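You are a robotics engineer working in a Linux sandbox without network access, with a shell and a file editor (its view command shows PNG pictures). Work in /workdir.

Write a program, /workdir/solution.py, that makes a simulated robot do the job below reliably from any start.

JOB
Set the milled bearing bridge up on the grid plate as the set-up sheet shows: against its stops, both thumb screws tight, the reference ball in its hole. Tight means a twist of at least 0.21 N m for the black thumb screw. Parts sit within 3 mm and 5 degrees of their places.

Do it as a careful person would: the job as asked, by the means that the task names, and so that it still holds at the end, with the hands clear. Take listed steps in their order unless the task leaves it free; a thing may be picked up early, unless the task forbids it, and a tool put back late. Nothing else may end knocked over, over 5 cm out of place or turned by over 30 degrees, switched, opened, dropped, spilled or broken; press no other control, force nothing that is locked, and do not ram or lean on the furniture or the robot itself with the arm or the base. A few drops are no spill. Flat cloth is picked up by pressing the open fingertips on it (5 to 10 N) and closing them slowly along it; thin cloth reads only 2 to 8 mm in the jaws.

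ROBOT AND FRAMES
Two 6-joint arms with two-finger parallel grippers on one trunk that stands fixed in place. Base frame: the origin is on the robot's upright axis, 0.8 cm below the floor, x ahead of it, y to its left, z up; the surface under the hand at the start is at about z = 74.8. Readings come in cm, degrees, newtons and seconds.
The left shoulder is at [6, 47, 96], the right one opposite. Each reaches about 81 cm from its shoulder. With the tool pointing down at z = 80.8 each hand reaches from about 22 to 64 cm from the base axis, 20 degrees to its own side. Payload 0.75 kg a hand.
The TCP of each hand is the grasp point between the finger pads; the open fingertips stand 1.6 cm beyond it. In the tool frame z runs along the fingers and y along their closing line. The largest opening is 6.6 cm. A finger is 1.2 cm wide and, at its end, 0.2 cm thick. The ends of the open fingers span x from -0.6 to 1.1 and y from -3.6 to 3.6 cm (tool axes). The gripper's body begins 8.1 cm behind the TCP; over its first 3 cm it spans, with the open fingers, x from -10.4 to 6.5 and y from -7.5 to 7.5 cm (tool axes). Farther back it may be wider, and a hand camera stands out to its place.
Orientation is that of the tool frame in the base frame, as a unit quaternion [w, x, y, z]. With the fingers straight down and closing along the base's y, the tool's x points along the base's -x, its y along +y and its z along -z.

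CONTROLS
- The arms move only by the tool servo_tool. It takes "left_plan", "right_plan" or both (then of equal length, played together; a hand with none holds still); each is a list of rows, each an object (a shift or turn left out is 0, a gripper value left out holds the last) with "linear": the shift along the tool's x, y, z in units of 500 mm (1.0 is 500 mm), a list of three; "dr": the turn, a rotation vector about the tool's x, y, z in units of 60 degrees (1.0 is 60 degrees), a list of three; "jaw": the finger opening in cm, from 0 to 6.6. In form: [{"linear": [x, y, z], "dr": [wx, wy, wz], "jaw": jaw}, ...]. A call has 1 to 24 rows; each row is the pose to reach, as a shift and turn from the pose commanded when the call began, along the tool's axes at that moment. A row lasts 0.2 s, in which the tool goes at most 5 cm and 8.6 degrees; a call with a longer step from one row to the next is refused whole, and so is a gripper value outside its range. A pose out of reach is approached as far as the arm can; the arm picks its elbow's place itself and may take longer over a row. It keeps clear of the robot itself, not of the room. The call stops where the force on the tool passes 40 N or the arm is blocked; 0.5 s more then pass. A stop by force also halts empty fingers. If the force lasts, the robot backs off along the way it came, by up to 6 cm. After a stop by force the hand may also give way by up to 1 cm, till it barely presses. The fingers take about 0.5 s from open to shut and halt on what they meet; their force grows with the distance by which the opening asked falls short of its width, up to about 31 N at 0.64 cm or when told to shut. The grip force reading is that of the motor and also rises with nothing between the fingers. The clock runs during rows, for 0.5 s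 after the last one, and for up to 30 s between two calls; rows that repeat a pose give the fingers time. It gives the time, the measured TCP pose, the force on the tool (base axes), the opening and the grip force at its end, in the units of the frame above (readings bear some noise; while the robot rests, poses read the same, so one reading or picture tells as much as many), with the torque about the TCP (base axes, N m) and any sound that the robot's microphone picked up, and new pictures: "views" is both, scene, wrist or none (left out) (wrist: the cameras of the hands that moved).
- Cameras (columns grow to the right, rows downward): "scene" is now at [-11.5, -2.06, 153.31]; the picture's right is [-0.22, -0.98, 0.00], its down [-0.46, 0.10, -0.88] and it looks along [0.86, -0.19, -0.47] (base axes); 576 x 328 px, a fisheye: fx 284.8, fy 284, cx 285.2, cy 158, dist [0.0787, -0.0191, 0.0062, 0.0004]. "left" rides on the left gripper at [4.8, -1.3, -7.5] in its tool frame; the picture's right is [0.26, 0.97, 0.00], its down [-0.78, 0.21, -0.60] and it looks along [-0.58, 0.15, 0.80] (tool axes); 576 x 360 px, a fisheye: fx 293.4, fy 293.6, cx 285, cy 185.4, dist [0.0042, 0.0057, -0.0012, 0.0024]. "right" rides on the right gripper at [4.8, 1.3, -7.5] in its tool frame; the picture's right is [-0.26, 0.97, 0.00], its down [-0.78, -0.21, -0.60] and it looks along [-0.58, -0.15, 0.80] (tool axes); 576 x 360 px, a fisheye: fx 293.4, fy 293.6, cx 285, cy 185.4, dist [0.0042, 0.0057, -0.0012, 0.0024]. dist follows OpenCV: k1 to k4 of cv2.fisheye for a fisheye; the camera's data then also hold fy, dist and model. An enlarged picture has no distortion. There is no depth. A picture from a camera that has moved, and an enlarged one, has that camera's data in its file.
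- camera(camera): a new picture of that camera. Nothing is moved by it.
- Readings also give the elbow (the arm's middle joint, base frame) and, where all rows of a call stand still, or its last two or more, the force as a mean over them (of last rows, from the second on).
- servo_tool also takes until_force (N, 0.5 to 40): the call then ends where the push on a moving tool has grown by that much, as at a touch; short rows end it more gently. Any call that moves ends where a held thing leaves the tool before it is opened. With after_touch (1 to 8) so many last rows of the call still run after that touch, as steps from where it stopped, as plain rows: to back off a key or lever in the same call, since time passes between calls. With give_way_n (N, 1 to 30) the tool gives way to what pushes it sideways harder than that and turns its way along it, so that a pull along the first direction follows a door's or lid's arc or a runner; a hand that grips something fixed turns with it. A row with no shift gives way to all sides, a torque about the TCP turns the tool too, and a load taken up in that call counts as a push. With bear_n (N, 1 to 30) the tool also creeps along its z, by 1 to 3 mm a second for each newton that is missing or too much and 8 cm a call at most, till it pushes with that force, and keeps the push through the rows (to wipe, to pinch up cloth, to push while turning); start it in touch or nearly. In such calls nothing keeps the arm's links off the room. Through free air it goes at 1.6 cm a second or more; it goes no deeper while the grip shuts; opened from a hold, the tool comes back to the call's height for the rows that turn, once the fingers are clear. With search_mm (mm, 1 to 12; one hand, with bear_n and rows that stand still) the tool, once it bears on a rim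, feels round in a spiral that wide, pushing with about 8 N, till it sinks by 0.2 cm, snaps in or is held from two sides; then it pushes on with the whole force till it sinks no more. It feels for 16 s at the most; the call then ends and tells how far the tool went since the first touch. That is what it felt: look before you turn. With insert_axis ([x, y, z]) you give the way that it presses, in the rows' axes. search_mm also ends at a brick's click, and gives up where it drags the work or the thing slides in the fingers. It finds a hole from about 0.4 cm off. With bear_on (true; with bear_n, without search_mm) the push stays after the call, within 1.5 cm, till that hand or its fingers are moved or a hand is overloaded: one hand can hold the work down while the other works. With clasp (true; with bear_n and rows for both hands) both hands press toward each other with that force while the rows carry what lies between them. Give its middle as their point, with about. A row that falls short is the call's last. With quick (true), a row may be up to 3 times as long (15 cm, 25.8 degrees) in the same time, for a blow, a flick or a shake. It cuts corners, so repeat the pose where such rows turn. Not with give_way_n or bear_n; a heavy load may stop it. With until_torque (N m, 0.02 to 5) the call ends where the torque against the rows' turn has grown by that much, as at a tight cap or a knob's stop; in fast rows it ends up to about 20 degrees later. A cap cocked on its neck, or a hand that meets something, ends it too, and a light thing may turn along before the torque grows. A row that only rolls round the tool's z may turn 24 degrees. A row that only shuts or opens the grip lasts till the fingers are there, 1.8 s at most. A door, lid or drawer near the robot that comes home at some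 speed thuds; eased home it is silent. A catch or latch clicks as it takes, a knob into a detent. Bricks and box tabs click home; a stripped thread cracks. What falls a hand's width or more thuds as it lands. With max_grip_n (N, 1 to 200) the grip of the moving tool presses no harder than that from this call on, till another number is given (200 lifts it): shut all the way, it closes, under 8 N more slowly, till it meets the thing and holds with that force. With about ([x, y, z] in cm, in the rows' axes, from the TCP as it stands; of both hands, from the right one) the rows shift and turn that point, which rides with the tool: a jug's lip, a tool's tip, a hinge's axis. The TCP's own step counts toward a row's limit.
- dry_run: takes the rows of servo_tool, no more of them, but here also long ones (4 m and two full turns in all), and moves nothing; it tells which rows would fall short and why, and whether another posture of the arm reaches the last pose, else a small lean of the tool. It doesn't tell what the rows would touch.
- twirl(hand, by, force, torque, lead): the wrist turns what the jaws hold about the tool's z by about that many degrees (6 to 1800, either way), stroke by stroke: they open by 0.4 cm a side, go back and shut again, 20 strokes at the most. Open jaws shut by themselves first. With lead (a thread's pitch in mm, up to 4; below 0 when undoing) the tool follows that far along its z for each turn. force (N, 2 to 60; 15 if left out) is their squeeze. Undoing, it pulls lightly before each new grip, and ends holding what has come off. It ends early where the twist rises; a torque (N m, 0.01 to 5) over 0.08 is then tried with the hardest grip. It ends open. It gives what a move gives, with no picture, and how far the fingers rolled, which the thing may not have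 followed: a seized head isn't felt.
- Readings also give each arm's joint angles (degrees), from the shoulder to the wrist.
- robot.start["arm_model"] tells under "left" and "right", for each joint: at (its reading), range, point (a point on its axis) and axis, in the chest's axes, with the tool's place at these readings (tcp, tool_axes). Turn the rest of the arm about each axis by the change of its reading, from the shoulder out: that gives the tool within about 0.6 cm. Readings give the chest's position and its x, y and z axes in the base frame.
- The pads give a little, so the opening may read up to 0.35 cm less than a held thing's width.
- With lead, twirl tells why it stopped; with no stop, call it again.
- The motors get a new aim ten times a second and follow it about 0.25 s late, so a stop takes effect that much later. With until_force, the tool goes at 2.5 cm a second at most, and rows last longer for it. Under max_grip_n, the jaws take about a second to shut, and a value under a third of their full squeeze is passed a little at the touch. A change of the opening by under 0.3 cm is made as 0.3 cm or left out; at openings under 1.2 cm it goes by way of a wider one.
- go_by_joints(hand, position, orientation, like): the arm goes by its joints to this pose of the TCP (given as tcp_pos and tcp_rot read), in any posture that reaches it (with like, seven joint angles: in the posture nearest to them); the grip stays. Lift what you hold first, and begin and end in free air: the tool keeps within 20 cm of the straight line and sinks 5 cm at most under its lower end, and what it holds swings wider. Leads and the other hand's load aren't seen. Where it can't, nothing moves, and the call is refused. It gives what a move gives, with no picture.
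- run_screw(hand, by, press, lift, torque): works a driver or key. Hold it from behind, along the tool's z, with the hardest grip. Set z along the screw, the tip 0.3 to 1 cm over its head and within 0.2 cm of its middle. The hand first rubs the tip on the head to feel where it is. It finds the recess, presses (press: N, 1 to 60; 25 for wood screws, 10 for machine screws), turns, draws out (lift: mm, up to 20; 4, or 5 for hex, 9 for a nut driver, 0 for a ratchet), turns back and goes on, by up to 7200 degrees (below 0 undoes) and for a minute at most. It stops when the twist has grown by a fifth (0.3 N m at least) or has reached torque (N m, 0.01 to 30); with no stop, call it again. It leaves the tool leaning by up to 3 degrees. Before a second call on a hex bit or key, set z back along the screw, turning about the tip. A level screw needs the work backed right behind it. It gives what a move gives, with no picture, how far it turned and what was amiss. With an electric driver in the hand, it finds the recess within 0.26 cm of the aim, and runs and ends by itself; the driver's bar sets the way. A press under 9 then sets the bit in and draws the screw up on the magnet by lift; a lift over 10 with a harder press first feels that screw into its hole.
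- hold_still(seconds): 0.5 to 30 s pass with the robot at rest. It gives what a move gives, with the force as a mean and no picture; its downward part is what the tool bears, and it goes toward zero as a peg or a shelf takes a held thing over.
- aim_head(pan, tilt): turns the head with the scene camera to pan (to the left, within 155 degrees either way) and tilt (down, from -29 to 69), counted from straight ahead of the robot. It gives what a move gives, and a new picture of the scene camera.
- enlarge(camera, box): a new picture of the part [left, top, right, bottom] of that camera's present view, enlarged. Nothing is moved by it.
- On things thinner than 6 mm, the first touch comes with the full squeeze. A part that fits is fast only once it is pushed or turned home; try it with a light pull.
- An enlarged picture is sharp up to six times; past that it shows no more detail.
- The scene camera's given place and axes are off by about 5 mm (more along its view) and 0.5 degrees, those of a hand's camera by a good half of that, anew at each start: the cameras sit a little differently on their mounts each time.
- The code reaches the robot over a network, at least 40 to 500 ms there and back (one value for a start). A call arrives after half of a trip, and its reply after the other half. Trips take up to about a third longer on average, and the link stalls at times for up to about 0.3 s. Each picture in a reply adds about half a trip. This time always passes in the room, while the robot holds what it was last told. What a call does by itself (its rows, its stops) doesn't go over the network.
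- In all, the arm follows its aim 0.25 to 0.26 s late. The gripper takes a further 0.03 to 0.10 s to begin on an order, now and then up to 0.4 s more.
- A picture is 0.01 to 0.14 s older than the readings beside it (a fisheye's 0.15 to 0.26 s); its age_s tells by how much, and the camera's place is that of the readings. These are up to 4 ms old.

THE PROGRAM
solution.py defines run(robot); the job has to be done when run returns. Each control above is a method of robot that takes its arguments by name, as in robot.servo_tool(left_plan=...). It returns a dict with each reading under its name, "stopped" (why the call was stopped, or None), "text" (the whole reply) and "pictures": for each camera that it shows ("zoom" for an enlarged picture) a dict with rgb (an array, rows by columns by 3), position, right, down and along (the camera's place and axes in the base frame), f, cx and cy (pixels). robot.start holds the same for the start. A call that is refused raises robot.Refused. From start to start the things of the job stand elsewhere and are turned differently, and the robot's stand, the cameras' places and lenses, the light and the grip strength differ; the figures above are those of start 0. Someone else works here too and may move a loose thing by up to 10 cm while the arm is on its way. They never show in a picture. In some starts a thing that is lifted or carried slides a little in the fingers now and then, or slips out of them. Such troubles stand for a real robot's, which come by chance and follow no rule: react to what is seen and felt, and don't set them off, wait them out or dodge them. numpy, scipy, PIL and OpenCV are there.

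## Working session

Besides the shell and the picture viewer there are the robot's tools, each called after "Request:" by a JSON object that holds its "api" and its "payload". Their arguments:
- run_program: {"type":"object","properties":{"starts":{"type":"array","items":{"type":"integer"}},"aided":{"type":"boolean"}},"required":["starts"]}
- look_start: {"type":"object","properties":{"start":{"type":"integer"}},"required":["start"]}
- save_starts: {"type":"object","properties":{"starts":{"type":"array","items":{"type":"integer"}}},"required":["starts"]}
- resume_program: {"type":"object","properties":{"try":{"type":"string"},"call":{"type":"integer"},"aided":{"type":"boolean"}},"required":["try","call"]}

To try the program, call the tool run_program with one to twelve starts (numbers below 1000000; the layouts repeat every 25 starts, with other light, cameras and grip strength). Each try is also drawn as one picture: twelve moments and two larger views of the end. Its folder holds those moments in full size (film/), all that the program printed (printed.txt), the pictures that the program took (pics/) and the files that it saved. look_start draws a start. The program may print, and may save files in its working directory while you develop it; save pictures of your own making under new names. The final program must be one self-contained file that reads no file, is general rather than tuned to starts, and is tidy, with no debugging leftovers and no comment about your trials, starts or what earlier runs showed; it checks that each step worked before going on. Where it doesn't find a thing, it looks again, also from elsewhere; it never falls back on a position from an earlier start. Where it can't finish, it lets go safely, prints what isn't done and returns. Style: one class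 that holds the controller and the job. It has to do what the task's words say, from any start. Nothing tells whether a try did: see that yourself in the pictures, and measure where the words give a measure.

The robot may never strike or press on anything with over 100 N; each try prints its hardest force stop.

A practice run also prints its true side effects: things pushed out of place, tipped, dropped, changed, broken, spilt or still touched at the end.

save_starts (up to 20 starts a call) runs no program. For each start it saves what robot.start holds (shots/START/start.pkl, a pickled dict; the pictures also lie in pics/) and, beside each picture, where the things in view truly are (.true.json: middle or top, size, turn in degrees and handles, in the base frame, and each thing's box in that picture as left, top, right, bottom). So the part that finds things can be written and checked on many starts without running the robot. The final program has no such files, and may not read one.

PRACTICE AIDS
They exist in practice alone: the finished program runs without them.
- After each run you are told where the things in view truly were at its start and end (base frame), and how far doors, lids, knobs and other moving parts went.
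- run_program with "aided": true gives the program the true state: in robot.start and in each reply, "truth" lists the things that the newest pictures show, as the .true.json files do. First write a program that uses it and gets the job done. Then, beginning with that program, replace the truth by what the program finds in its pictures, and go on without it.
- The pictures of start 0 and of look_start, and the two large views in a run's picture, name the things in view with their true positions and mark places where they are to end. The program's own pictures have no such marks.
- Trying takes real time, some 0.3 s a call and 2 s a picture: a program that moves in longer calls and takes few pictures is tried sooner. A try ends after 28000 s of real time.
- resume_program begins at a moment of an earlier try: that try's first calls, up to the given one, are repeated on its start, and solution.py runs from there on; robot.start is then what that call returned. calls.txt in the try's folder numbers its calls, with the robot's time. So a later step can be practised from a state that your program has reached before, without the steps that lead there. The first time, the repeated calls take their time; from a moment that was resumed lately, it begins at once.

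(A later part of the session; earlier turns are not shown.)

Request:
{"api": "run_program", "payload": {"starts": [0,3,6,15,10,12,112,25], "aided": true}}

```text
start 0: the program ran to its end; ended at 1050 s after 474 calls; force stops 1, the hardest at 40 N; side effects: none; picture: runs/025_start0/film.png
truly, at the start (base frame, cm): blue support middle [44.9, 36.4, 77.1], turned -76.0 degrees; red stop pin middle [46.0, 32.4, 78.0], turned -76.0 degrees; blue support middle [47.0, 28.3, 77.1], turned -76.0 degrees; red stop pin middle [49.6, 37.6, 78.0], turned -76.0 degrees; blue support middle [50.6, 33.6, 77.1], turned -76.0 degrees; red stop pin middle [51.7, 29.5, 78.0], turned -76.0 degrees; reference ball middle [52.7, 25.4, 79.0], turned -76.0 degrees; milled bearing bridge middle [49.8, -27.6, 76.4], turned -102.0 degrees; yellow clamp middle [62.9, -18.3, 78.2], turned -76.0 degrees; yellow clamp middle [68.1, -16.9, 78.2], turned -76.0 degrees; black thumb screw middle [65.7, -29.2, 79.0], turned -76.0 degrees; black thumb screw middle [70.9, -27.9, 79.0], turned -76.0 degrees; set-up sheet middle [72.6, 37.0, 88.1], turned -63.0 degrees
truly, at the end (base frame, cm): blue support middle [53.4, 5.3, 77.3], turned 116.0 degrees; red stop pin middle [60.8, 1.0, 78.3], turned 29.0 degrees; red stop pin middle [51.9, 11.1, 78.3], turned -119.0 degrees; red stop pin middle [58.5, 9.7, 78.3], turned -40.0 degrees; reference ball middle [52.7, 25.4, 79.0], turned -76.0 degrees; milled bearing bridge middle [56.2, 4.6, 80.4], turned -75.0 degrees; yellow clamp middle [54.7, 12.5, 78.4], turned -74.0 degrees; yellow clamp middle [59.7, -3.4, 78.4], turned 78.0 degrees; black thumb screw middle [50.3, 23.0, 77.1], turned 145.0 degrees; black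 thumb screw middle [70.9, -27.9, 79.0], turned -76.0 degrees; leaflet middle [90.0, -18.9, 88.1], turned -77.0 degrees
Traceback (most recent call last):
  File "solution.py", line 1454, in steps
    job.step(SHEET[k][0],SHEET[k][2]); checkpoint(job,k)
    ~~~~~~~~^^^^^^^^^^^^^^^^^^^^^^^^^
  File "solution.py", line 1364, in step
    self.place(part)
    ~~~~~~~~~~^^^^^^
  File "solution.py", line 1342, in place
    raise RuntimeError(f"the {part.kind} could not be set in its place")
RuntimeError: the screw could not be set in its place

start 3: the program ran to its end; ended at 1208 s after 544 calls; force stops 0; side effects: none; picture: runs/025_start3/film.png
truly, at the start (base frame, cm): blue support middle [46.1, 35.6, 76.1], turned -77.0 degrees; red stop pin middle [47.1, 31.5, 77.1], turned -77.0 degrees; blue support middle [48.1, 27.4, 76.1], turned -77.0 degrees; red stop pin middle [50.8, 36.7, 77.1], turned -77.0 degrees; blue support middle [51.8, 32.6, 76.1], turned -77.0 degrees; red stop pin middle [52.7, 28.5, 77.1], turned -77.0 degrees; reference ball middle [53.7, 24.5, 78.1], turned -77.0 degrees; milled bearing bridge middle [41.0, -17.5, 75.4], turned -94.0 degrees; yellow clamp middle [63.0, -19.4, 77.2], turned -77.0 degrees; yellow clamp middle [68.2, -18.2, 77.2], turned -77.0 degrees; black thumb screw middle [65.6, -30.5, 78.0], turned -77.0 degrees; black thumb screw middle [70.8, -29.2, 78.0], turned -77.0 degrees; set-up sheet middle [74.4, 32.4, 87.1], turned -62.0 degrees
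truly, at the end (base frame, cm): red stop pin middle [59.2, 8.6, 77.3], turned -144.0 degrees; blue support middle [54.0, 4.3, 76.3], turned -135.0 degrees; red stop pin middle [52.6, 10.1, 77.3], turned -138.0 degrees; red stop pin middle [61.3, -0.1, 77.3], turned -9.0 degrees; reference ball middle [65.5, -5.3, 78.3], turned -166.0 degrees; milled bearing bridge middle [56.8, 3.5, 79.4], turned -76.0 degrees; yellow clamp middle [55.3, 11.5, 77.4], turned -76.0 degrees; yellow clamp middle [59.0, -4.5, 77.4], turned 105.0 degrees; black thumb screw middle [55.5, 10.8, 78.8], turned -61.0 degrees; black thumb screw middle [59.0, -3.8, 78.8], turned -58.0 degrees; leaflet middle [89.0, -15.2, 87.1], turned -89.0 degrees; set-up sheet middle [74.4, 32.4, 87.1], turned -62.0 degrees

start 6: the program ran to its end; ended at 1669 s after 687 calls; force stops 0; side effects: none; picture: runs/025_start6/film.png
truly, at the start (base frame, cm): blue support middle [54.8, 19.7, 76.3], turned -78.0 degrees; red stop pin middle [55.7, 15.6, 77.3], turned -78.0 degrees; blue support middle [56.5, 11.4, 76.3], turned -78.0 degrees; red stop pin middle [59.5, 20.6, 77.3], turned -78.0 degrees; blue support middle [60.4, 16.5, 76.3], turned -78.0 degrees; red stop pin middle [61.2, 12.4, 77.3], turned -78.0 degrees; reference ball middle [62.1, 8.3, 78.3], turned -78.0 degrees; milled bearing bridge middle [47.0, -33.3, 75.7], turned -96.0 degrees; yellow clamp middle [70.1, -35.9, 77.4], turned -78.0 degrees; yellow clamp middle [75.3, -34.8, 77.4], turned -78.0 degrees; black thumb screw middle [72.3, -47.0, 78.2], turned -78.0 degrees; black thumb screw middle [77.6, -45.9, 78.2], turned -78.0 degrees
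truly, at the end (base frame, cm): blue support middle [64.1, -8.3, 76.5], turned -58.0 degrees; red stop pin middle [67.1, -7.7, 77.5], turned -123.0 degrees; red stop pin middle [68.9, -16.5, 77.6], turned -179.0 degrees; blue support middle [61.7, -11.9, 76.5], turned -149.0 degrees; red stop pin middle [60.5, -5.9, 77.5], turned -132.0 degrees; reference ball middle [73.0, -21.8, 78.5], turned -98.0 degrees; milled bearing bridge middle [64.6, -12.7, 79.7], turned -78.0 degrees; yellow clamp middle [66.6, -20.8, 77.6], turned 104.0 degrees; yellow clamp middle [63.3, -4.7, 77.6], turned -78.0 degrees; black thumb screw middle [63.5, -5.4, 79.0], turned -74.0 degrees; black thumb screw middle [66.5, -20.1, 79.0], turned -112.0 degrees; leaflet middle [95.3, -32.3, 87.3], turned -91.0 degrees; set-up sheet middle [89.9, 17.2, 87.3], turned -73.0 degrees

start 15: the program ran to its end; ended at 1533 s after 665 calls; force stops 0; side effects: none; picture: runs/025_start15/film.png
truly, at the start (base frame, cm): red stop pin middle [57.9, 6.3, 76.3], turned -103.0 degrees; blue support middle [56.9, 2.2, 75.4], turned -103.0 degrees; red stop pin middle [61.6, 1.1, 76.3], turned -103.0 degrees; reference ball middle [60.7, -3.0, 77.3], turned -103.0 degrees; milled bearing bridge middle [33.7, -34.0, 74.7], turned -129.0 degrees; yellow clamp middle [49.7, -46.5, 76.5], turned -103.0 degrees; yellow clamp middle [55.0, -47.7, 76.5], turned -103.0 degrees; black thumb screw middle [47.2, -57.5, 77.3], turned -103.0 degrees; black thumb screw middle [52.5, -58.7, 77.3], turned -103.0 degrees
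truly, at the end (base frame, cm): blue support middle [53.7, -27.7, 75.6], turned -51.0 degrees; red stop pin middle [58.7, -19.6, 76.6], turned -62.0 degrees; blue support middle [55.7, -18.9, 75.6], turned -66.0 degrees; red stop pin middle [56.7, -28.4, 76.6], turned 123.0 degrees; blue support middle [52.0, -21.2, 75.6], turned 169.0 degrees; red stop pin middle [53.4, -15.4, 76.6], turned -101.0 degrees; reference ball middle [58.2, -34.9, 77.5], turned -82.0 degrees; milled bearing bridge middle [54.2, -23.4, 78.7], turned -103.0 degrees; yellow clamp middle [56.5, -15.3, 76.7], turned -101.0 degrees; yellow clamp middle [52.8, -31.3, 76.7], turned 77.0 degrees; black thumb screw middle [53.0, -30.6, 78.1], turned -150.0 degrees; black thumb screw middle [56.3, -16.0, 78.1], turned -106.0 degrees; leaflet middle [71.2, -52.5, 86.4], turned -97.0 degrees; set-up sheet middle [85.2, -5.3, 86.4], turned -101.0 degrees

start 10: the program ran to its end; ended at 1478 s after 621 calls; force stops 0; side effects: none; picture: runs/025_start10/film.png
truly, at the start (base frame, cm): blue support middle [50.6, 28.6, 77.1], turned -85.0 degrees; red stop pin middle [50.9, 24.5, 78.1], turned -85.0 degrees; blue support middle [51.3, 20.3, 77.1], turned -85.0 degrees; red stop pin middle [55.3, 29.1, 78.1], turned -85.0 degrees; blue support middle [55.7, 24.9, 77.1], turned -85.0 degrees; red stop pin middle [56.1, 20.7, 78.1], turned -85.0 degrees; reference ball middle [56.5, 16.5, 79.1], turned -85.0 degrees; milled bearing bridge middle [37.1, -31.0, 76.4], turned -74.0 degrees; yellow clamp middle [59.4, -28.3, 78.2], turned -85.0 degrees; yellow clamp middle [64.8, -27.8, 78.2], turned -85.0 degrees; black thumb screw middle [60.4, -39.6, 79.0], turned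 -85.0 degrees; black thumb screw middle [65.8, -39.1, 79.0], turned -85.0 degrees
truly, at the end (base frame, cm): red stop pin middle [60.5, -8.9, 78.3], turned -172.0 degrees; blue support middle [53.9, -3.5, 77.3], turned -174.0 degrees; red stop pin middle [59.7, 0.0, 78.3], turned 178.0 degrees; red stop pin middle [53.3, 2.5, 78.3], turned -76.0 degrees; reference ball middle [63.9, -14.6, 79.3], turned -129.0 degrees; milled bearing bridge middle [56.6, -4.6, 80.4], turned -85.0 degrees; yellow clamp middle [56.2, 3.5, 78.4], turned -87.0 degrees; yellow clamp middle [57.8, -12.9, 78.4], turned 94.0 degrees; black thumb screw middle [56.3, 2.8, 79.8], turned -123.0 degrees; black thumb screw middle [57.7, -12.2, 79.8], turned -91.0 degrees; leaflet middle [85.2, -27.4, 88.1], turned -83.0 degrees; set-up sheet middle [80.4, 22.4, 88.1], turned -69.0 degrees

start 12: the program ran to its end; ended at 4 s after 2 calls; force stops 0; side effects: none; picture: runs/025_start12/film.png
truly, at the start (base frame, cm): blue support middle [50.5, 32.3, 76.8], turned -81.0 degrees; red stop pin middle [51.2, 28.1, 77.8], turned -81.0 degrees; blue support middle [51.8, 24.0, 76.8], turned -81.0 degrees; red stop pin middle [55.3, 33.0, 77.8], turned -81.0 degrees; blue support middle [55.9, 28.9, 76.8], turned -81.0 degrees; red stop pin middle [56.6, 24.7, 77.8], turned -81.0 degrees; reference ball middle [57.2, 20.6, 78.8], turned -81.0 degrees; milled bearing bridge middle [55.0, -25.1, 76.2], turned -78.0 degrees; yellow clamp middle [63.2, -23.9, 77.9], turned -81.0 degrees; yellow clamp middle [68.6, -23.0, 77.9], turned -81.0 degrees; black thumb screw middle [70.4, -34.2, 78.7], turned -81.0 degrees
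truly, at the end (base frame, cm): blue support middle [50.5, 32.3, 76.8], turned -81.0 degrees; red stop pin middle [51.2, 28.1, 77.8], turned -81.0 degrees; blue support middle [51.8, 24.0, 76.8], turned -81.0 degrees; red stop pin middle [55.3, 33.0, 77.8], turned -81.0 degrees; blue support middle [55.9, 28.9, 76.8], turned -81.0 degrees; red stop pin middle [56.6, 24.7, 77.8], turned -81.0 degrees; reference ball middle [57.2, 20.6, 78.8], turned -81.0 degrees; milled bearing bridge middle [55.0, -25.1, 76.2], turned -78.0 degrees; yellow clamp middle [63.2, -23.9, 77.9], turned -81.0 degrees; yellow clamp middle [68.6, -23.0, 77.9], turned -81.0 degrees; black thumb screw middle [70.4, -34.2, 78.7], turned -81.0 degrees
kpoint(job,'p')
                ~~~~~~~~~~~^^
  File "solution.py", line 1346, in prepare
    self.park(arm)
    ~~~~~~~~~^^^^^
  File "solution.py", line 865, in park
    self.jump(arm, np.array([60.0 * arm.side, -30, 118, 0, 90, 0]))
    ~~~~~~~~~^^^^^^^^^^^^^^^^^^^^^^^^^^^^^^^^^^^^^^^^^^^^^^^^^^^^^^
  File "solution.py", line 761, in jump
    self.call("go_by_joints", hand=arm.name, position=T[:3, 3].tolist(), like=like.tolist(),
    ~~~~~~~~~^^^^^^^^^^^^^^^^^^^^^^^^^^^^^^^^^^^^^^^^^^^^^^^^^^^^^^^^^^^^^^^^^^^^^^^^^^^^^^^
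              orientation=np.roll(Rotation.from_matrix(T[:3, :3]).as_quat(), 1).tolist())
              ^^^^^^^^^^^^^^^^^^^^^^^^^^^^^^^^^^^^^^^^^^^^^^^^^^^^^^^^^^^^^^^^^^^^^^^^^^^
  File "solution.py", line 732, in call
    raise RuntimeError(f"{control} was refused: {refusal}") from refusal
RuntimeError: go_by_joints was refused: it found no way there; nothing moved

start 112: the program ran to its end; ended at 1138 s after 520 calls; force stops 0; side effects: none; picture: runs/025_start112/film.png
truly, at the start (base frame, cm): blue support middle [58.5, -12.9, 75.6], turned -126.0 degrees; red stop pin middle [56.1, -16.3, 76.6], turned -126.0 degrees; blue support middle [53.6, -19.7, 75.6], turned -126.0 degrees; red stop pin middle [62.4, -15.7, 76.6], turned -126.0 degrees; blue support middle [60.0, -19.1, 75.6], turned -126.0 degrees; reference ball middle [55.0, -25.9, 77.6], turned -126.0 degrees; milled bearing bridge middle [21.1, -56.7, 75.0], turned -123.0 degrees; yellow clamp middle [27.8, -61.6, 76.7], turned -126.0 degrees; yellow clamp middle [32.2, -64.8, 76.7], turned -126.0 degrees; black thumb screw middle [21.2, -70.8, 77.5], turned -126.0 degrees; black thumb screw middle [25.5, -74.0, 77.5], turned -126.0 degrees; leaflet middle [52.3, -77.3, 86.7], turned -129.0 degrees
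truly, at the end (base frame, cm): blue support middle [38.8, -45.9, 75.8], turned -54.0 degrees; red stop pin middle [41.2, -47.7, 76.8], turned -105.0 degrees; blue support middle [44.1, -38.6, 75.8], turned 166.0 degrees; red stop pin middle [43.4, -34.5, 76.8], turned -50.0 degrees; blue support middle [39.9, -39.3, 75.8], turned -81.0 degrees; reference ball middle [40.2, -54.3, 77.8], turned -116.0 degrees; milled bearing bridge middle [40.9, -42.0, 79.0], turned -126.0 degrees; yellow clamp middle [36.6, -48.9, 76.9], turned 55.0 degrees; yellow clamp middle [46.2, -35.6, 76.9], turned -127.0 degrees; black thumb screw middle [37.1, -48.4, 78.3], turned -163.0 degrees; black thumb screw middle [45.9, -36.2, 78.3], turned -54.0 degrees; leaflet middle [52.3, -77.3, 86.7], turned -129.0 degrees; set-up sheet middle [79.0, -39.7, 86.7], turned -122.0 degrees

start 25: the program ran to its end; ended at 1489 s after 639 calls; force stops 0; side effects: none; picture: runs/025_start25/film.png
truly, at the start (base frame, cm): blue support middle [49.9, 17.1, 76.5], turned -76.0 degrees; red stop pin middle [51.0, 13.0, 77.4], turned -76.0 degrees; blue support middle [52.0, 8.9, 76.5], turned -76.0 degrees; red stop pin middle [54.6, 18.3, 77.4], turned -76.0 degrees; blue support middle [55.6, 14.2, 76.5], turned -76.0 degrees; red stop pin middle [56.7, 10.1, 77.4], turned -76.0 degrees; reference ball middle [57.7, 6.1, 78.4], turned -76.0 degrees; milled bearing bridge middle [54.8, -47.0, 75.8], turned -102.0 degrees; yellow clamp middle [67.9, -37.6, 77.6], turned -76.0 degrees; yellow clamp middle [73.1, -36.3, 77.6], turned -76.0 degrees; black thumb screw middle [70.7, -48.6, 78.4], turned -76.0 degrees; black thumb screw middle [75.9, -47.3, 78.4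], turned -76.0 degrees
truly, at the end (base frame, cm): blue support middle [58.4, -14.1, 76.7], turned -36.0 degrees; red stop pin middle [63.5, -9.7, 77.7], turned -53.0 degrees; red stop pin middle [65.8, -18.4, 77.7], turned -165.0 degrees; blue support middle [62.8, -19.2, 76.7], turned -58.0 degrees; red stop pin middle [56.9, -8.3, 77.7], turned -60.0 degrees; reference ball middle [70.1, -23.5, 78.6], turned -75.0 degrees; milled bearing bridge middle [61.3, -14.9, 79.8], turned -75.0 degrees; yellow clamp middle [59.6, -6.8, 77.8], turned -75.0 degrees; yellow clamp middle [63.7, -22.8, 77.8], turned 106.0 degrees; black thumb screw middle [59.8, -7.5, 79.2], turned -84.0 degrees; black thumb screw middle [63.5, -22.1, 79.2], turned -99.0 degrees; leaflet middle [95.0, -38.2, 87.5], turned -77.0 degrees; set-up sheet middle [77.6, 17.6, 87.5], turned -63.0 degrees
```

```bash
cd /workdir && ls dev dev/src runs | head -120 && wc -l dev/src/*
```

```text
dev:
an1.py
an10.py
an11.py
an12.py
an13.py
an14.py
an2.py
an3.py
an4.py
an5.py
an6.py
an7.py
an8.py
an9.py
build.sh
core.py
e1.py
e2.py
e3.py
e4.py
e5.py
e6.py
e7.py
e8.py
e9.py
ed.py
elib.py
ent.py
fin.py
geo0.py
harness.py
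held.py
lay.py
lib0.py
mont.py
pg.py
plan.py
show.py
sol.py
src
src_old
src_v1
src_v2
tr.py
viz.py

dev/src:
00_head.py
10_geom.py
20_shapes.py
30_vision.py
40_fit.py
45_grips.py
50_control.py
60_see.py
70_job.py

runs:
003_start1
004_start14
005_start1
006_start1
007_start1
008_start1
008_start2
008_start4
008_start9
009_start11
009_start14
009_start20
009_start5
010_start1
011_start1
012_start1
013_start1
014_start1
015_start1
016_start1
017_start100
017_start103
017_start106
017_start107
017_start111
017_start112
017_start113
017_start115
017_start118
017_start119
019_start1
020_start1
021_start1
022_start1
023_start1
024_start0
024_start15
024_start2
024_start3
024_start4
024_start6
024_start8
024_start9
025_start0
025_start10
025_start112
025_start12
025_start15
025_start25
025_start3
025_start6
   14 dev/src/00_head.py
  168 dev/src/10_geom.py
  141 dev/src/20_shapes.py
  134 dev/src/30_vision.py
  153 dev/src/40_fit.py
   92 dev/src/45_grips.py
  164 dev/src/50_control.py
  196 dev/src/60_see.py
  302 dev/src/70_job.py
 1364 total
```

```bash
cd /workdir && cat dev/src/70_job*
```

```text
    # ------------------------------------------------------------ planning

    def rate(self, arm, part, tools, balls):
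        """What each pose of the tool costs: more near a joint's limit or an obstacle, and infinity beyond."""
        ease = np.minimum(comfort(self.joints(arm, tools)), comfort(self.joints(arm, raised(tools, 5))))
        room = np.zeros(ease.shape)
        balls = np.broadcast_to(balls, ease.shape + balls.shape[-2:])
        room[ease > 0] = clearance(self.bodies(part) + self.fences, tools[ease > 0], balls[ease > 0])
        return np.where(room > 0.05, np.maximum(1 - ease / 14, 0) + np.maximum(1.6 - 4 * room, 0), np.inf)

    def bench_places(self, part):
        spots = [spot for spot in np.array(list(product((-20, 0, 20), (-16,), (0,))))
                 if all(length((other.pose[:3, 3] - spot)[:2]) > 12 for other in self.parts
                        if other.pose is not None and other is not part)]
        return [frame(spot) @ pose for spot in spots for pose in rests(part.kind, BENCH, 30)]

    def spare_holes(self, part):
        """Where a part can be plugged in for a while: in the plate's first row, or in an emptied hole of its rack."""
        if part.kind not in PLUGGED:
            return []
        poses = np.array([frame(hole + [0, 0, PLUGGED[part.kind]], rot("z", yaw)) for name, hole in HOLES.items()
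                          if name[1] == "1" for yaw in range(0, 1 if part.kind in ROUND else 360, 15)]
                         + [other.home for other in self.parts if other.home is not None
                            and other.kind in RACKED and part.kind in RACKED])
        others = self.bodies(part)[len(self.fixed):]
        return list(poses[distance_to(others, at(poses, part.shape.skin)).min(1) > 0.4])

    def route(self, part):
        """The first leg of the easiest way to the part's goal, with the whole way's cost (infinite if there is none).

        Where no hand can take it there at once, it is set down on the way and taken again. A clamp may
        be left swung aside over the bridge, as its screw then pulls it into line.
        """
        def rated(pose, arms, grips):
            tools = alike(part.kind, pose)[:, None] @ np.array([grip.pose for grip in grips])
            balls = np.array([grip.balls for grip in grips])
            return np.concatenate([self.rate(arm, part, tools, balls).min(0) for arm in arms])

        swings = [0, -15, 15, -25, 25, -35, 35] if part.kind == "clamp" else [0]
        carriers = [arm for arm in self.arms if arm.load is part]
        ways = self.hands(), part.grips
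        first = (carriers, [grip_at(inverse(part.in_hand), carriers[0].gap, 0)]) if carriers else ways
        effort = np.array([3 + grip.cost for _, grip in product(*ways)])
        start = 0 if carriers else rated(part.pose, *ways) + effort
        stations, costs, legs = [], [], []
        for more, enough in ((lambda _: part.goal @ frame(R=rot("z", swings)), 8),
                             (self.spare_holes, 22), (self.bench_places, np.inf)):
            for pose in more(part):
                stations.append(pose)
                costs.append(rated(pose, *ways))
                legs.append(rated(pose, *first) if carriers else costs[-1])
            to_go = np.full(len(stations), np.inf)
            to_go[:len(swings)] = [5 + abs(swing) / 10 if swing else 0 for swing in swings]
            for _ in range(3):
                to_go = np.minimum(to_go, (costs + effort + (costs + to_go[:, None]).min(0)).min(1))
            total = start + np.array(legs) + to_go[:, None]
            if total.min() < enough:
                break
        station, way = np.unravel_index(total.argmin(), total.shape)
        arm, grip = list(product(*first))[way]
        return Record(cost=total.min(), arm=arm, grip=grip, place=stations[station])

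    def stance(self, arm, part, pose, grip, balls):
        """Of the part's poses that are alike, the one that the hand holds most easily with this grip."""
        poses = alike(part.kind, pose)
        tools = poses @ grip
        twist = np.abs(self.joints(arm, tools)[:, [3, 5]]).sum(1)
        return poses[np.argmin(np.minimum(self.rate(arm, part, tools, balls), 9) + twist / 300)]

    def stroke(self, part):
        """The arm and grip that turn a screw farthest at one go, and the headings that they pass, clockwise."""
        choices = []
        for arm, grip in product(self.hands(), [grip for grip in part.grips if grip.cost < 1]):
            headings = bearing(part.goal[:3, 3] - arm.root[:3, 3]) + np.arange(70, -71, -7)
            cost = self.rate(arm, part, part.goal @ frame(R=rot("z", headings)) @ grip.pose, grip.balls)
            choices += [(cost[first:first + count].max() + grip.cost + 25 / count, arm, grip, headings[first:first + count])
                        for count in range(3, 12) for first in range(len(headings) - count + 1)]
        cost, *choice = min(choices, key=lambda entry: entry[0] + abs(entry[3].mean() - bearing(-entry[1].root[:3, 3])) / 500)
        if cost == np.inf:
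            raise RuntimeError("no hand can turn the screw")
        return choice

    # ------------------------------------------------------------ handling the parts

    def straddle(self, arm, part, grip):
        """Brings the open fingers down round a part, after a close look at it."""
        T, arm.wide = part.pose @ grip.pose, grip.opening
        above = max(at(part.pose, part.shape.corners)[:, 2].max() - at(T, grip.balls[:, :3])[:, 2].min(), 0)
        self.travel(arm, raised(T, above + 1.5), arm.wide)
        self.spot(arm, part, 0.35)
        T = part.pose @ grip.pose
        self.settle(arm, raised(T, above + 0.35), TIPS, 0.06 if arm.wide == OPEN else 0.25)
        self.sink(arm, T[2, 3], short=np.clip(above / 2, 0.3, 0.5))

    def take(self, arm, part, grip):
        """Grips the part and lifts it out. One that leans in its hole is set upright first, as it would jam."""
        arm.fix = np.eye(4)
        part.pose = self.stance(arm, part, part.pose, grip.pose, grip.balls)
        self.straddle(arm, part, grip)
        self.jaws(arm, 0)
        pose, part.pose, T = part.pose, None, self.tool(arm)
        if abs(arm.gap + 0.15 - grip.width) > 0.4:
            raise RuntimeError(f"the fingers closed to {arm.gap:.1f} cm on the {part.kind}")
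        arm.load, part.in_hand = part, inverse(T) @ pose
        if 4 < lean(pose) < 33:
            foot = at(pose, -0.8 * UP)
            T = nudge(np.r_[foot, lean(pose) * unit(np.cross(pose[:3, 2], UP))]) @ frame(-foot) @ T
        try:
            self.glide(arm, T, raised(T, 1.5 - part.shape.corners[:, 2].min()), pace=0.4)
        except RuntimeError:
            arm.load = None
            raise

    def release(self, arm, pose):
        """Opens the fingers and lifts them off the part, which stays at that pose."""
        part, arm.load = arm.load, None
        part.pose = pose
        self.jaws(arm, arm.wide)
        self.glide(arm, raised(self.tool(arm), 3.0))

    def carry(self, arm, part, place, offset):
        """Carries the held part to that offset from the place and measures how it sits in the fingers.

        Gives the tool's pose for the part at the place.
        """
        place = self.stance(arm, part, place, inverse(part.in_hand), hand_balls(arm.wide))
        T = frame(offset) @ place @ inverse(part.in_hand)
        behind = 4.5 * unit(T[:3, 2] * [1, 1, 0]) if part.kind == "screw" else np.zeros(3)
        self.travel(arm, frame(-behind) @ T)
        if arm.gap < 0.6:
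            raise RuntimeError(f"the {part.kind} has left the fingers")
        self.check_grid(arm)
        self.spot_in_hand(arm, part)
        T = place @ inverse(part.in_hand)
        if comfort(self.joints(arm, T)) < -5.5 or clearance(self.bodies(part), T, hand_balls(arm.gap)) < -0.2:
            raise RuntimeError(f"the {part.kind} has slid too far in the fingers")
        return T

    def enter(self, arm, T):
        """Dips the held part's tip into the hole whose rim it meets when the tool is at T."""
        tip, q = at(arm.load.in_hand, arm.load.shape.corners[:, 2].min() * UP), self.joints(arm, T)
        way = at(self.tool(arm, q + SHOULDER), tip) - at(self.tool(arm, q), tip)
        ahead, across = 0.16 * np.cross(T[:3, 1], UP), 0.16 * T[:3, 1]

        def depth():
            return at(T, tip)[2] - at(self.tool(arm), tip)[2]

        for aside in (0, -ahead, across, -across, ahead):
            self.settle(arm, frame(0.6 * way / way[2] - 0.2 * UP + aside) @ T, tip, 0.1, way=way)
            for wanted in (0.55, 0.85):
                if depth() < 0.3:
                    self.dip(arm, (depth() - wanted) / way[2])
            if depth() >= 0.3:
                return
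        raise RuntimeError(f"the {arm.load.kind} did not enter its hole")

    def put(self, arm, part, place):
        """Brings the held part to the place, sets it in and looks whether it is there."""
        final = np.allclose(place, part.goal)
        if final and part.kind == "bridge":
            T = self.carry(arm, part, place, [0.4, -0.4, 3.4])
            self.settle(arm, frame([0.4, -0.4, 2.35]) @ T, part.in_hand[:3, 3], 0.15)
            self.sink(arm, T[2, 3] + 0.5)
            self.lay_against_stops(arm, part)
        elif final and part.kind == "screw":
            place = raised(place, THREAD)
            self.lead_through(arm, self.carry(arm, part, place, 6.2 * UP), self.clamp_of(part))
        elif part.kind in PLUGGED and lean(place) < 1:
            depth = -part.shape.corners[:, 2].min() - PLUGGED[part.kind]
            T = self.carry(arm, part, place, (depth + 1.4) * UP)
            self.enter(arm, raised(T, depth))
            if part.kind not in RACKED:         # the others slide home by their own weight, where a push may jam them
                self.sink(arm, T[2, 3] - 0.1, 3)
        else:
            self.sink(arm, self.carry(arm, part, place, 1.8 * UP)[2, 3] - 0.1, 1)
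        self.release(arm, place)
        self.spot(arm, part, 0.12)

    def lay_against_stops(self, arm, part):
        """Lays the held bridge on its supports so that it just leans on the pins, which a firm push would tilt."""
        T = frame([-0.03, 0.04, 0]) @ part.goal @ inverse(part.in_hand)
        for attempt in range(8):
            self.settle(arm, raised(T, 0.3), part.in_hand[:3, 3], 0.08, 0.5)
            self.sink(arm, T[2, 3], 2)
            if np.abs(stop_gaps(part.goal, self.tool(arm) @ part.in_hand) + 0.03).max() < 0.07 + 0.01 * attempt:
                return

    def clamp_of(self, screw):
        return min((part for part in self.parts if part.kind == "clamp"),
                   key=lambda part: length(part.goal[:3, 3] - screw.goal[:3, 3]))

    def lead_through(self, arm, T, clamp):
        """Leads the held screw through its clamp, and on to the tool's pose T at the start of the thread."""
        self.spot(arm, clamp, 0.12)
        aside = at(clamp.pose, [3, 0, 4.2]) - at(clamp.goal, [3, 0, 4.2])
        self.enter(arm, frame(aside + 4.2 * UP) @ T)
        self.sink(arm, T[2, 3] + 2.9)
        self.glide(arm, raised(T, 2.2), raised(T, 1.5), pace=0.3)
        clamp.pose = clamp.goal
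        self.sink(arm, T[2, 3] - 0.1, 2)

    def tighten(self, part):
        """Runs a thumb screw down till it withstands the twist, then pulls it up and tries it twice more."""
        arm, grip, headings = self.stroke(part)
        part.pose = frame(part.pose[:3, 3], rot("z", headings[0]))
        self.straddle(arm, part, grip)
        height, advance = part.pose[2, 3], PITCH * np.ptp(headings) / 360

        def arc(heading, jaw, push=0):
            swing = wrap(heading - bearing((self.tool(arm) @ inverse(grip.pose))[:3, 0]))
            turns = rot("z", np.linspace(heading - swing, heading, int(abs(swing) / 7.2) + 2)[1:])
            path = self.joints(arm, frame([*part.goal[:2, 3], height], turns) @ grip.pose)
            return [(aim, jaw) for aim in aims_along(arm.q, path)[1:] + yielding(path, -push * UP)]

        limits = [TWIST, 2 * TWIST, 2 * TWIST] * 2 + [TWIST]
        for count in range(int(1.4 * THREAD / advance) + len(limits)):
            self.play(arm, [(arm.aim, 0)])
            withstood = self.play(arm, arc(headings[-1], 0, 2 * (count < 3)), until_torque=limits[0])
            if withstood:
                self.jaws(arm, arm.wide)
                self.steady(arm)
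            if withstood or limits[0] > TWIST:
                limits.pop(0)
            if not limits:
                break
            height = max(height - advance, part.goal[2, 3])
            self.play(arm, [(arm.aim, arm.wide)] + arc(headings[0], arm.wide))
        arm.load = part
        self.release(arm, frame([*part.goal[:2, 3], height]))
        self.spot(arm, part, 0.12)
        if limits or part.pose[2, 3] > part.goal[2, 3] + 0.3:
            raise RuntimeError("the screw did not come tight on its clamp")

    def recover(self):
        """Brings the hands clear after a setback. What is still held stays in the fingers."""
        for arm in self.arms:
            if arm.load and arm.gap < 0.6:
                arm.load.last, arm.load = self.tool(arm), None
            if not arm.parked:
                if not arm.load:
                    self.jaws(arm, arm.wide)
                self.rise(arm)
                self.steady(arm)

    # ------------------------------------------------------------ the job

    def in_place(self, part):
        off = inverse(part.goal) @ part.pose
        if part.kind == "bridge":
            return np.abs(stop_gaps(part.goal, part.pose) + 0.03).max() < 0.17 and abs(off[2, 3]) < 0.25 and lean(off) < 2.5
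        rise = THREAD + 0.3 if part.kind == "screw" else 0.3
        return (length(off[:2, 3]) < 0.4 and -0.4 < off[2, 3] < rise and lean(off) < 5
                and (part.kind in ROUND or abs(bearing(off[:3, 0])) < 42))

    def place(self, part):
        for _ in range(12):
            leg = None
            try:
                held = any(arm.load for arm in self.arms)
                if not held:
                    if part.pose is None:
                        self.find([part])
                    if part.pose is None:
                        raise RuntimeError(f"the {part.kind} was not found")
                    if self.in_place(part):
                        if part.kind == "screw":
                            self.tighten(part)
                        return
                leg = self.route(part)
                if leg.cost == np.inf:
                    break
                if not held:
                    self.take(leg.arm, part, leg.grip)
                self.put(leg.arm, part, leg.place)
            except RuntimeError as trouble:
                if leg:
                    leg.grip.cost += 0.7
                self.recover()
        raise RuntimeError(f"the {part.kind} could not be set in its place")

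    def prepare(self):
        for arm in self.arms:
            self.park(arm)
        self.find_plate()
        for arm in self.arms:
            self.learn_arm(arm)
        self.find(self.parts)
        for part in self.parts:
            part.home = part.pose

    def step(self, kind, goal):
        def cost(part):
            part.goal = goal
            total = np.inf if part.pose is None else self.route(part).cost
            part.goal = None
            return total

        spare = [part for part in self.parts if part.kind == kind and part.goal is None]
        part = min(spare, key=cost) if len(spare) > 1 else spare[0]
        part.goal = goal
        self.place(part)
```

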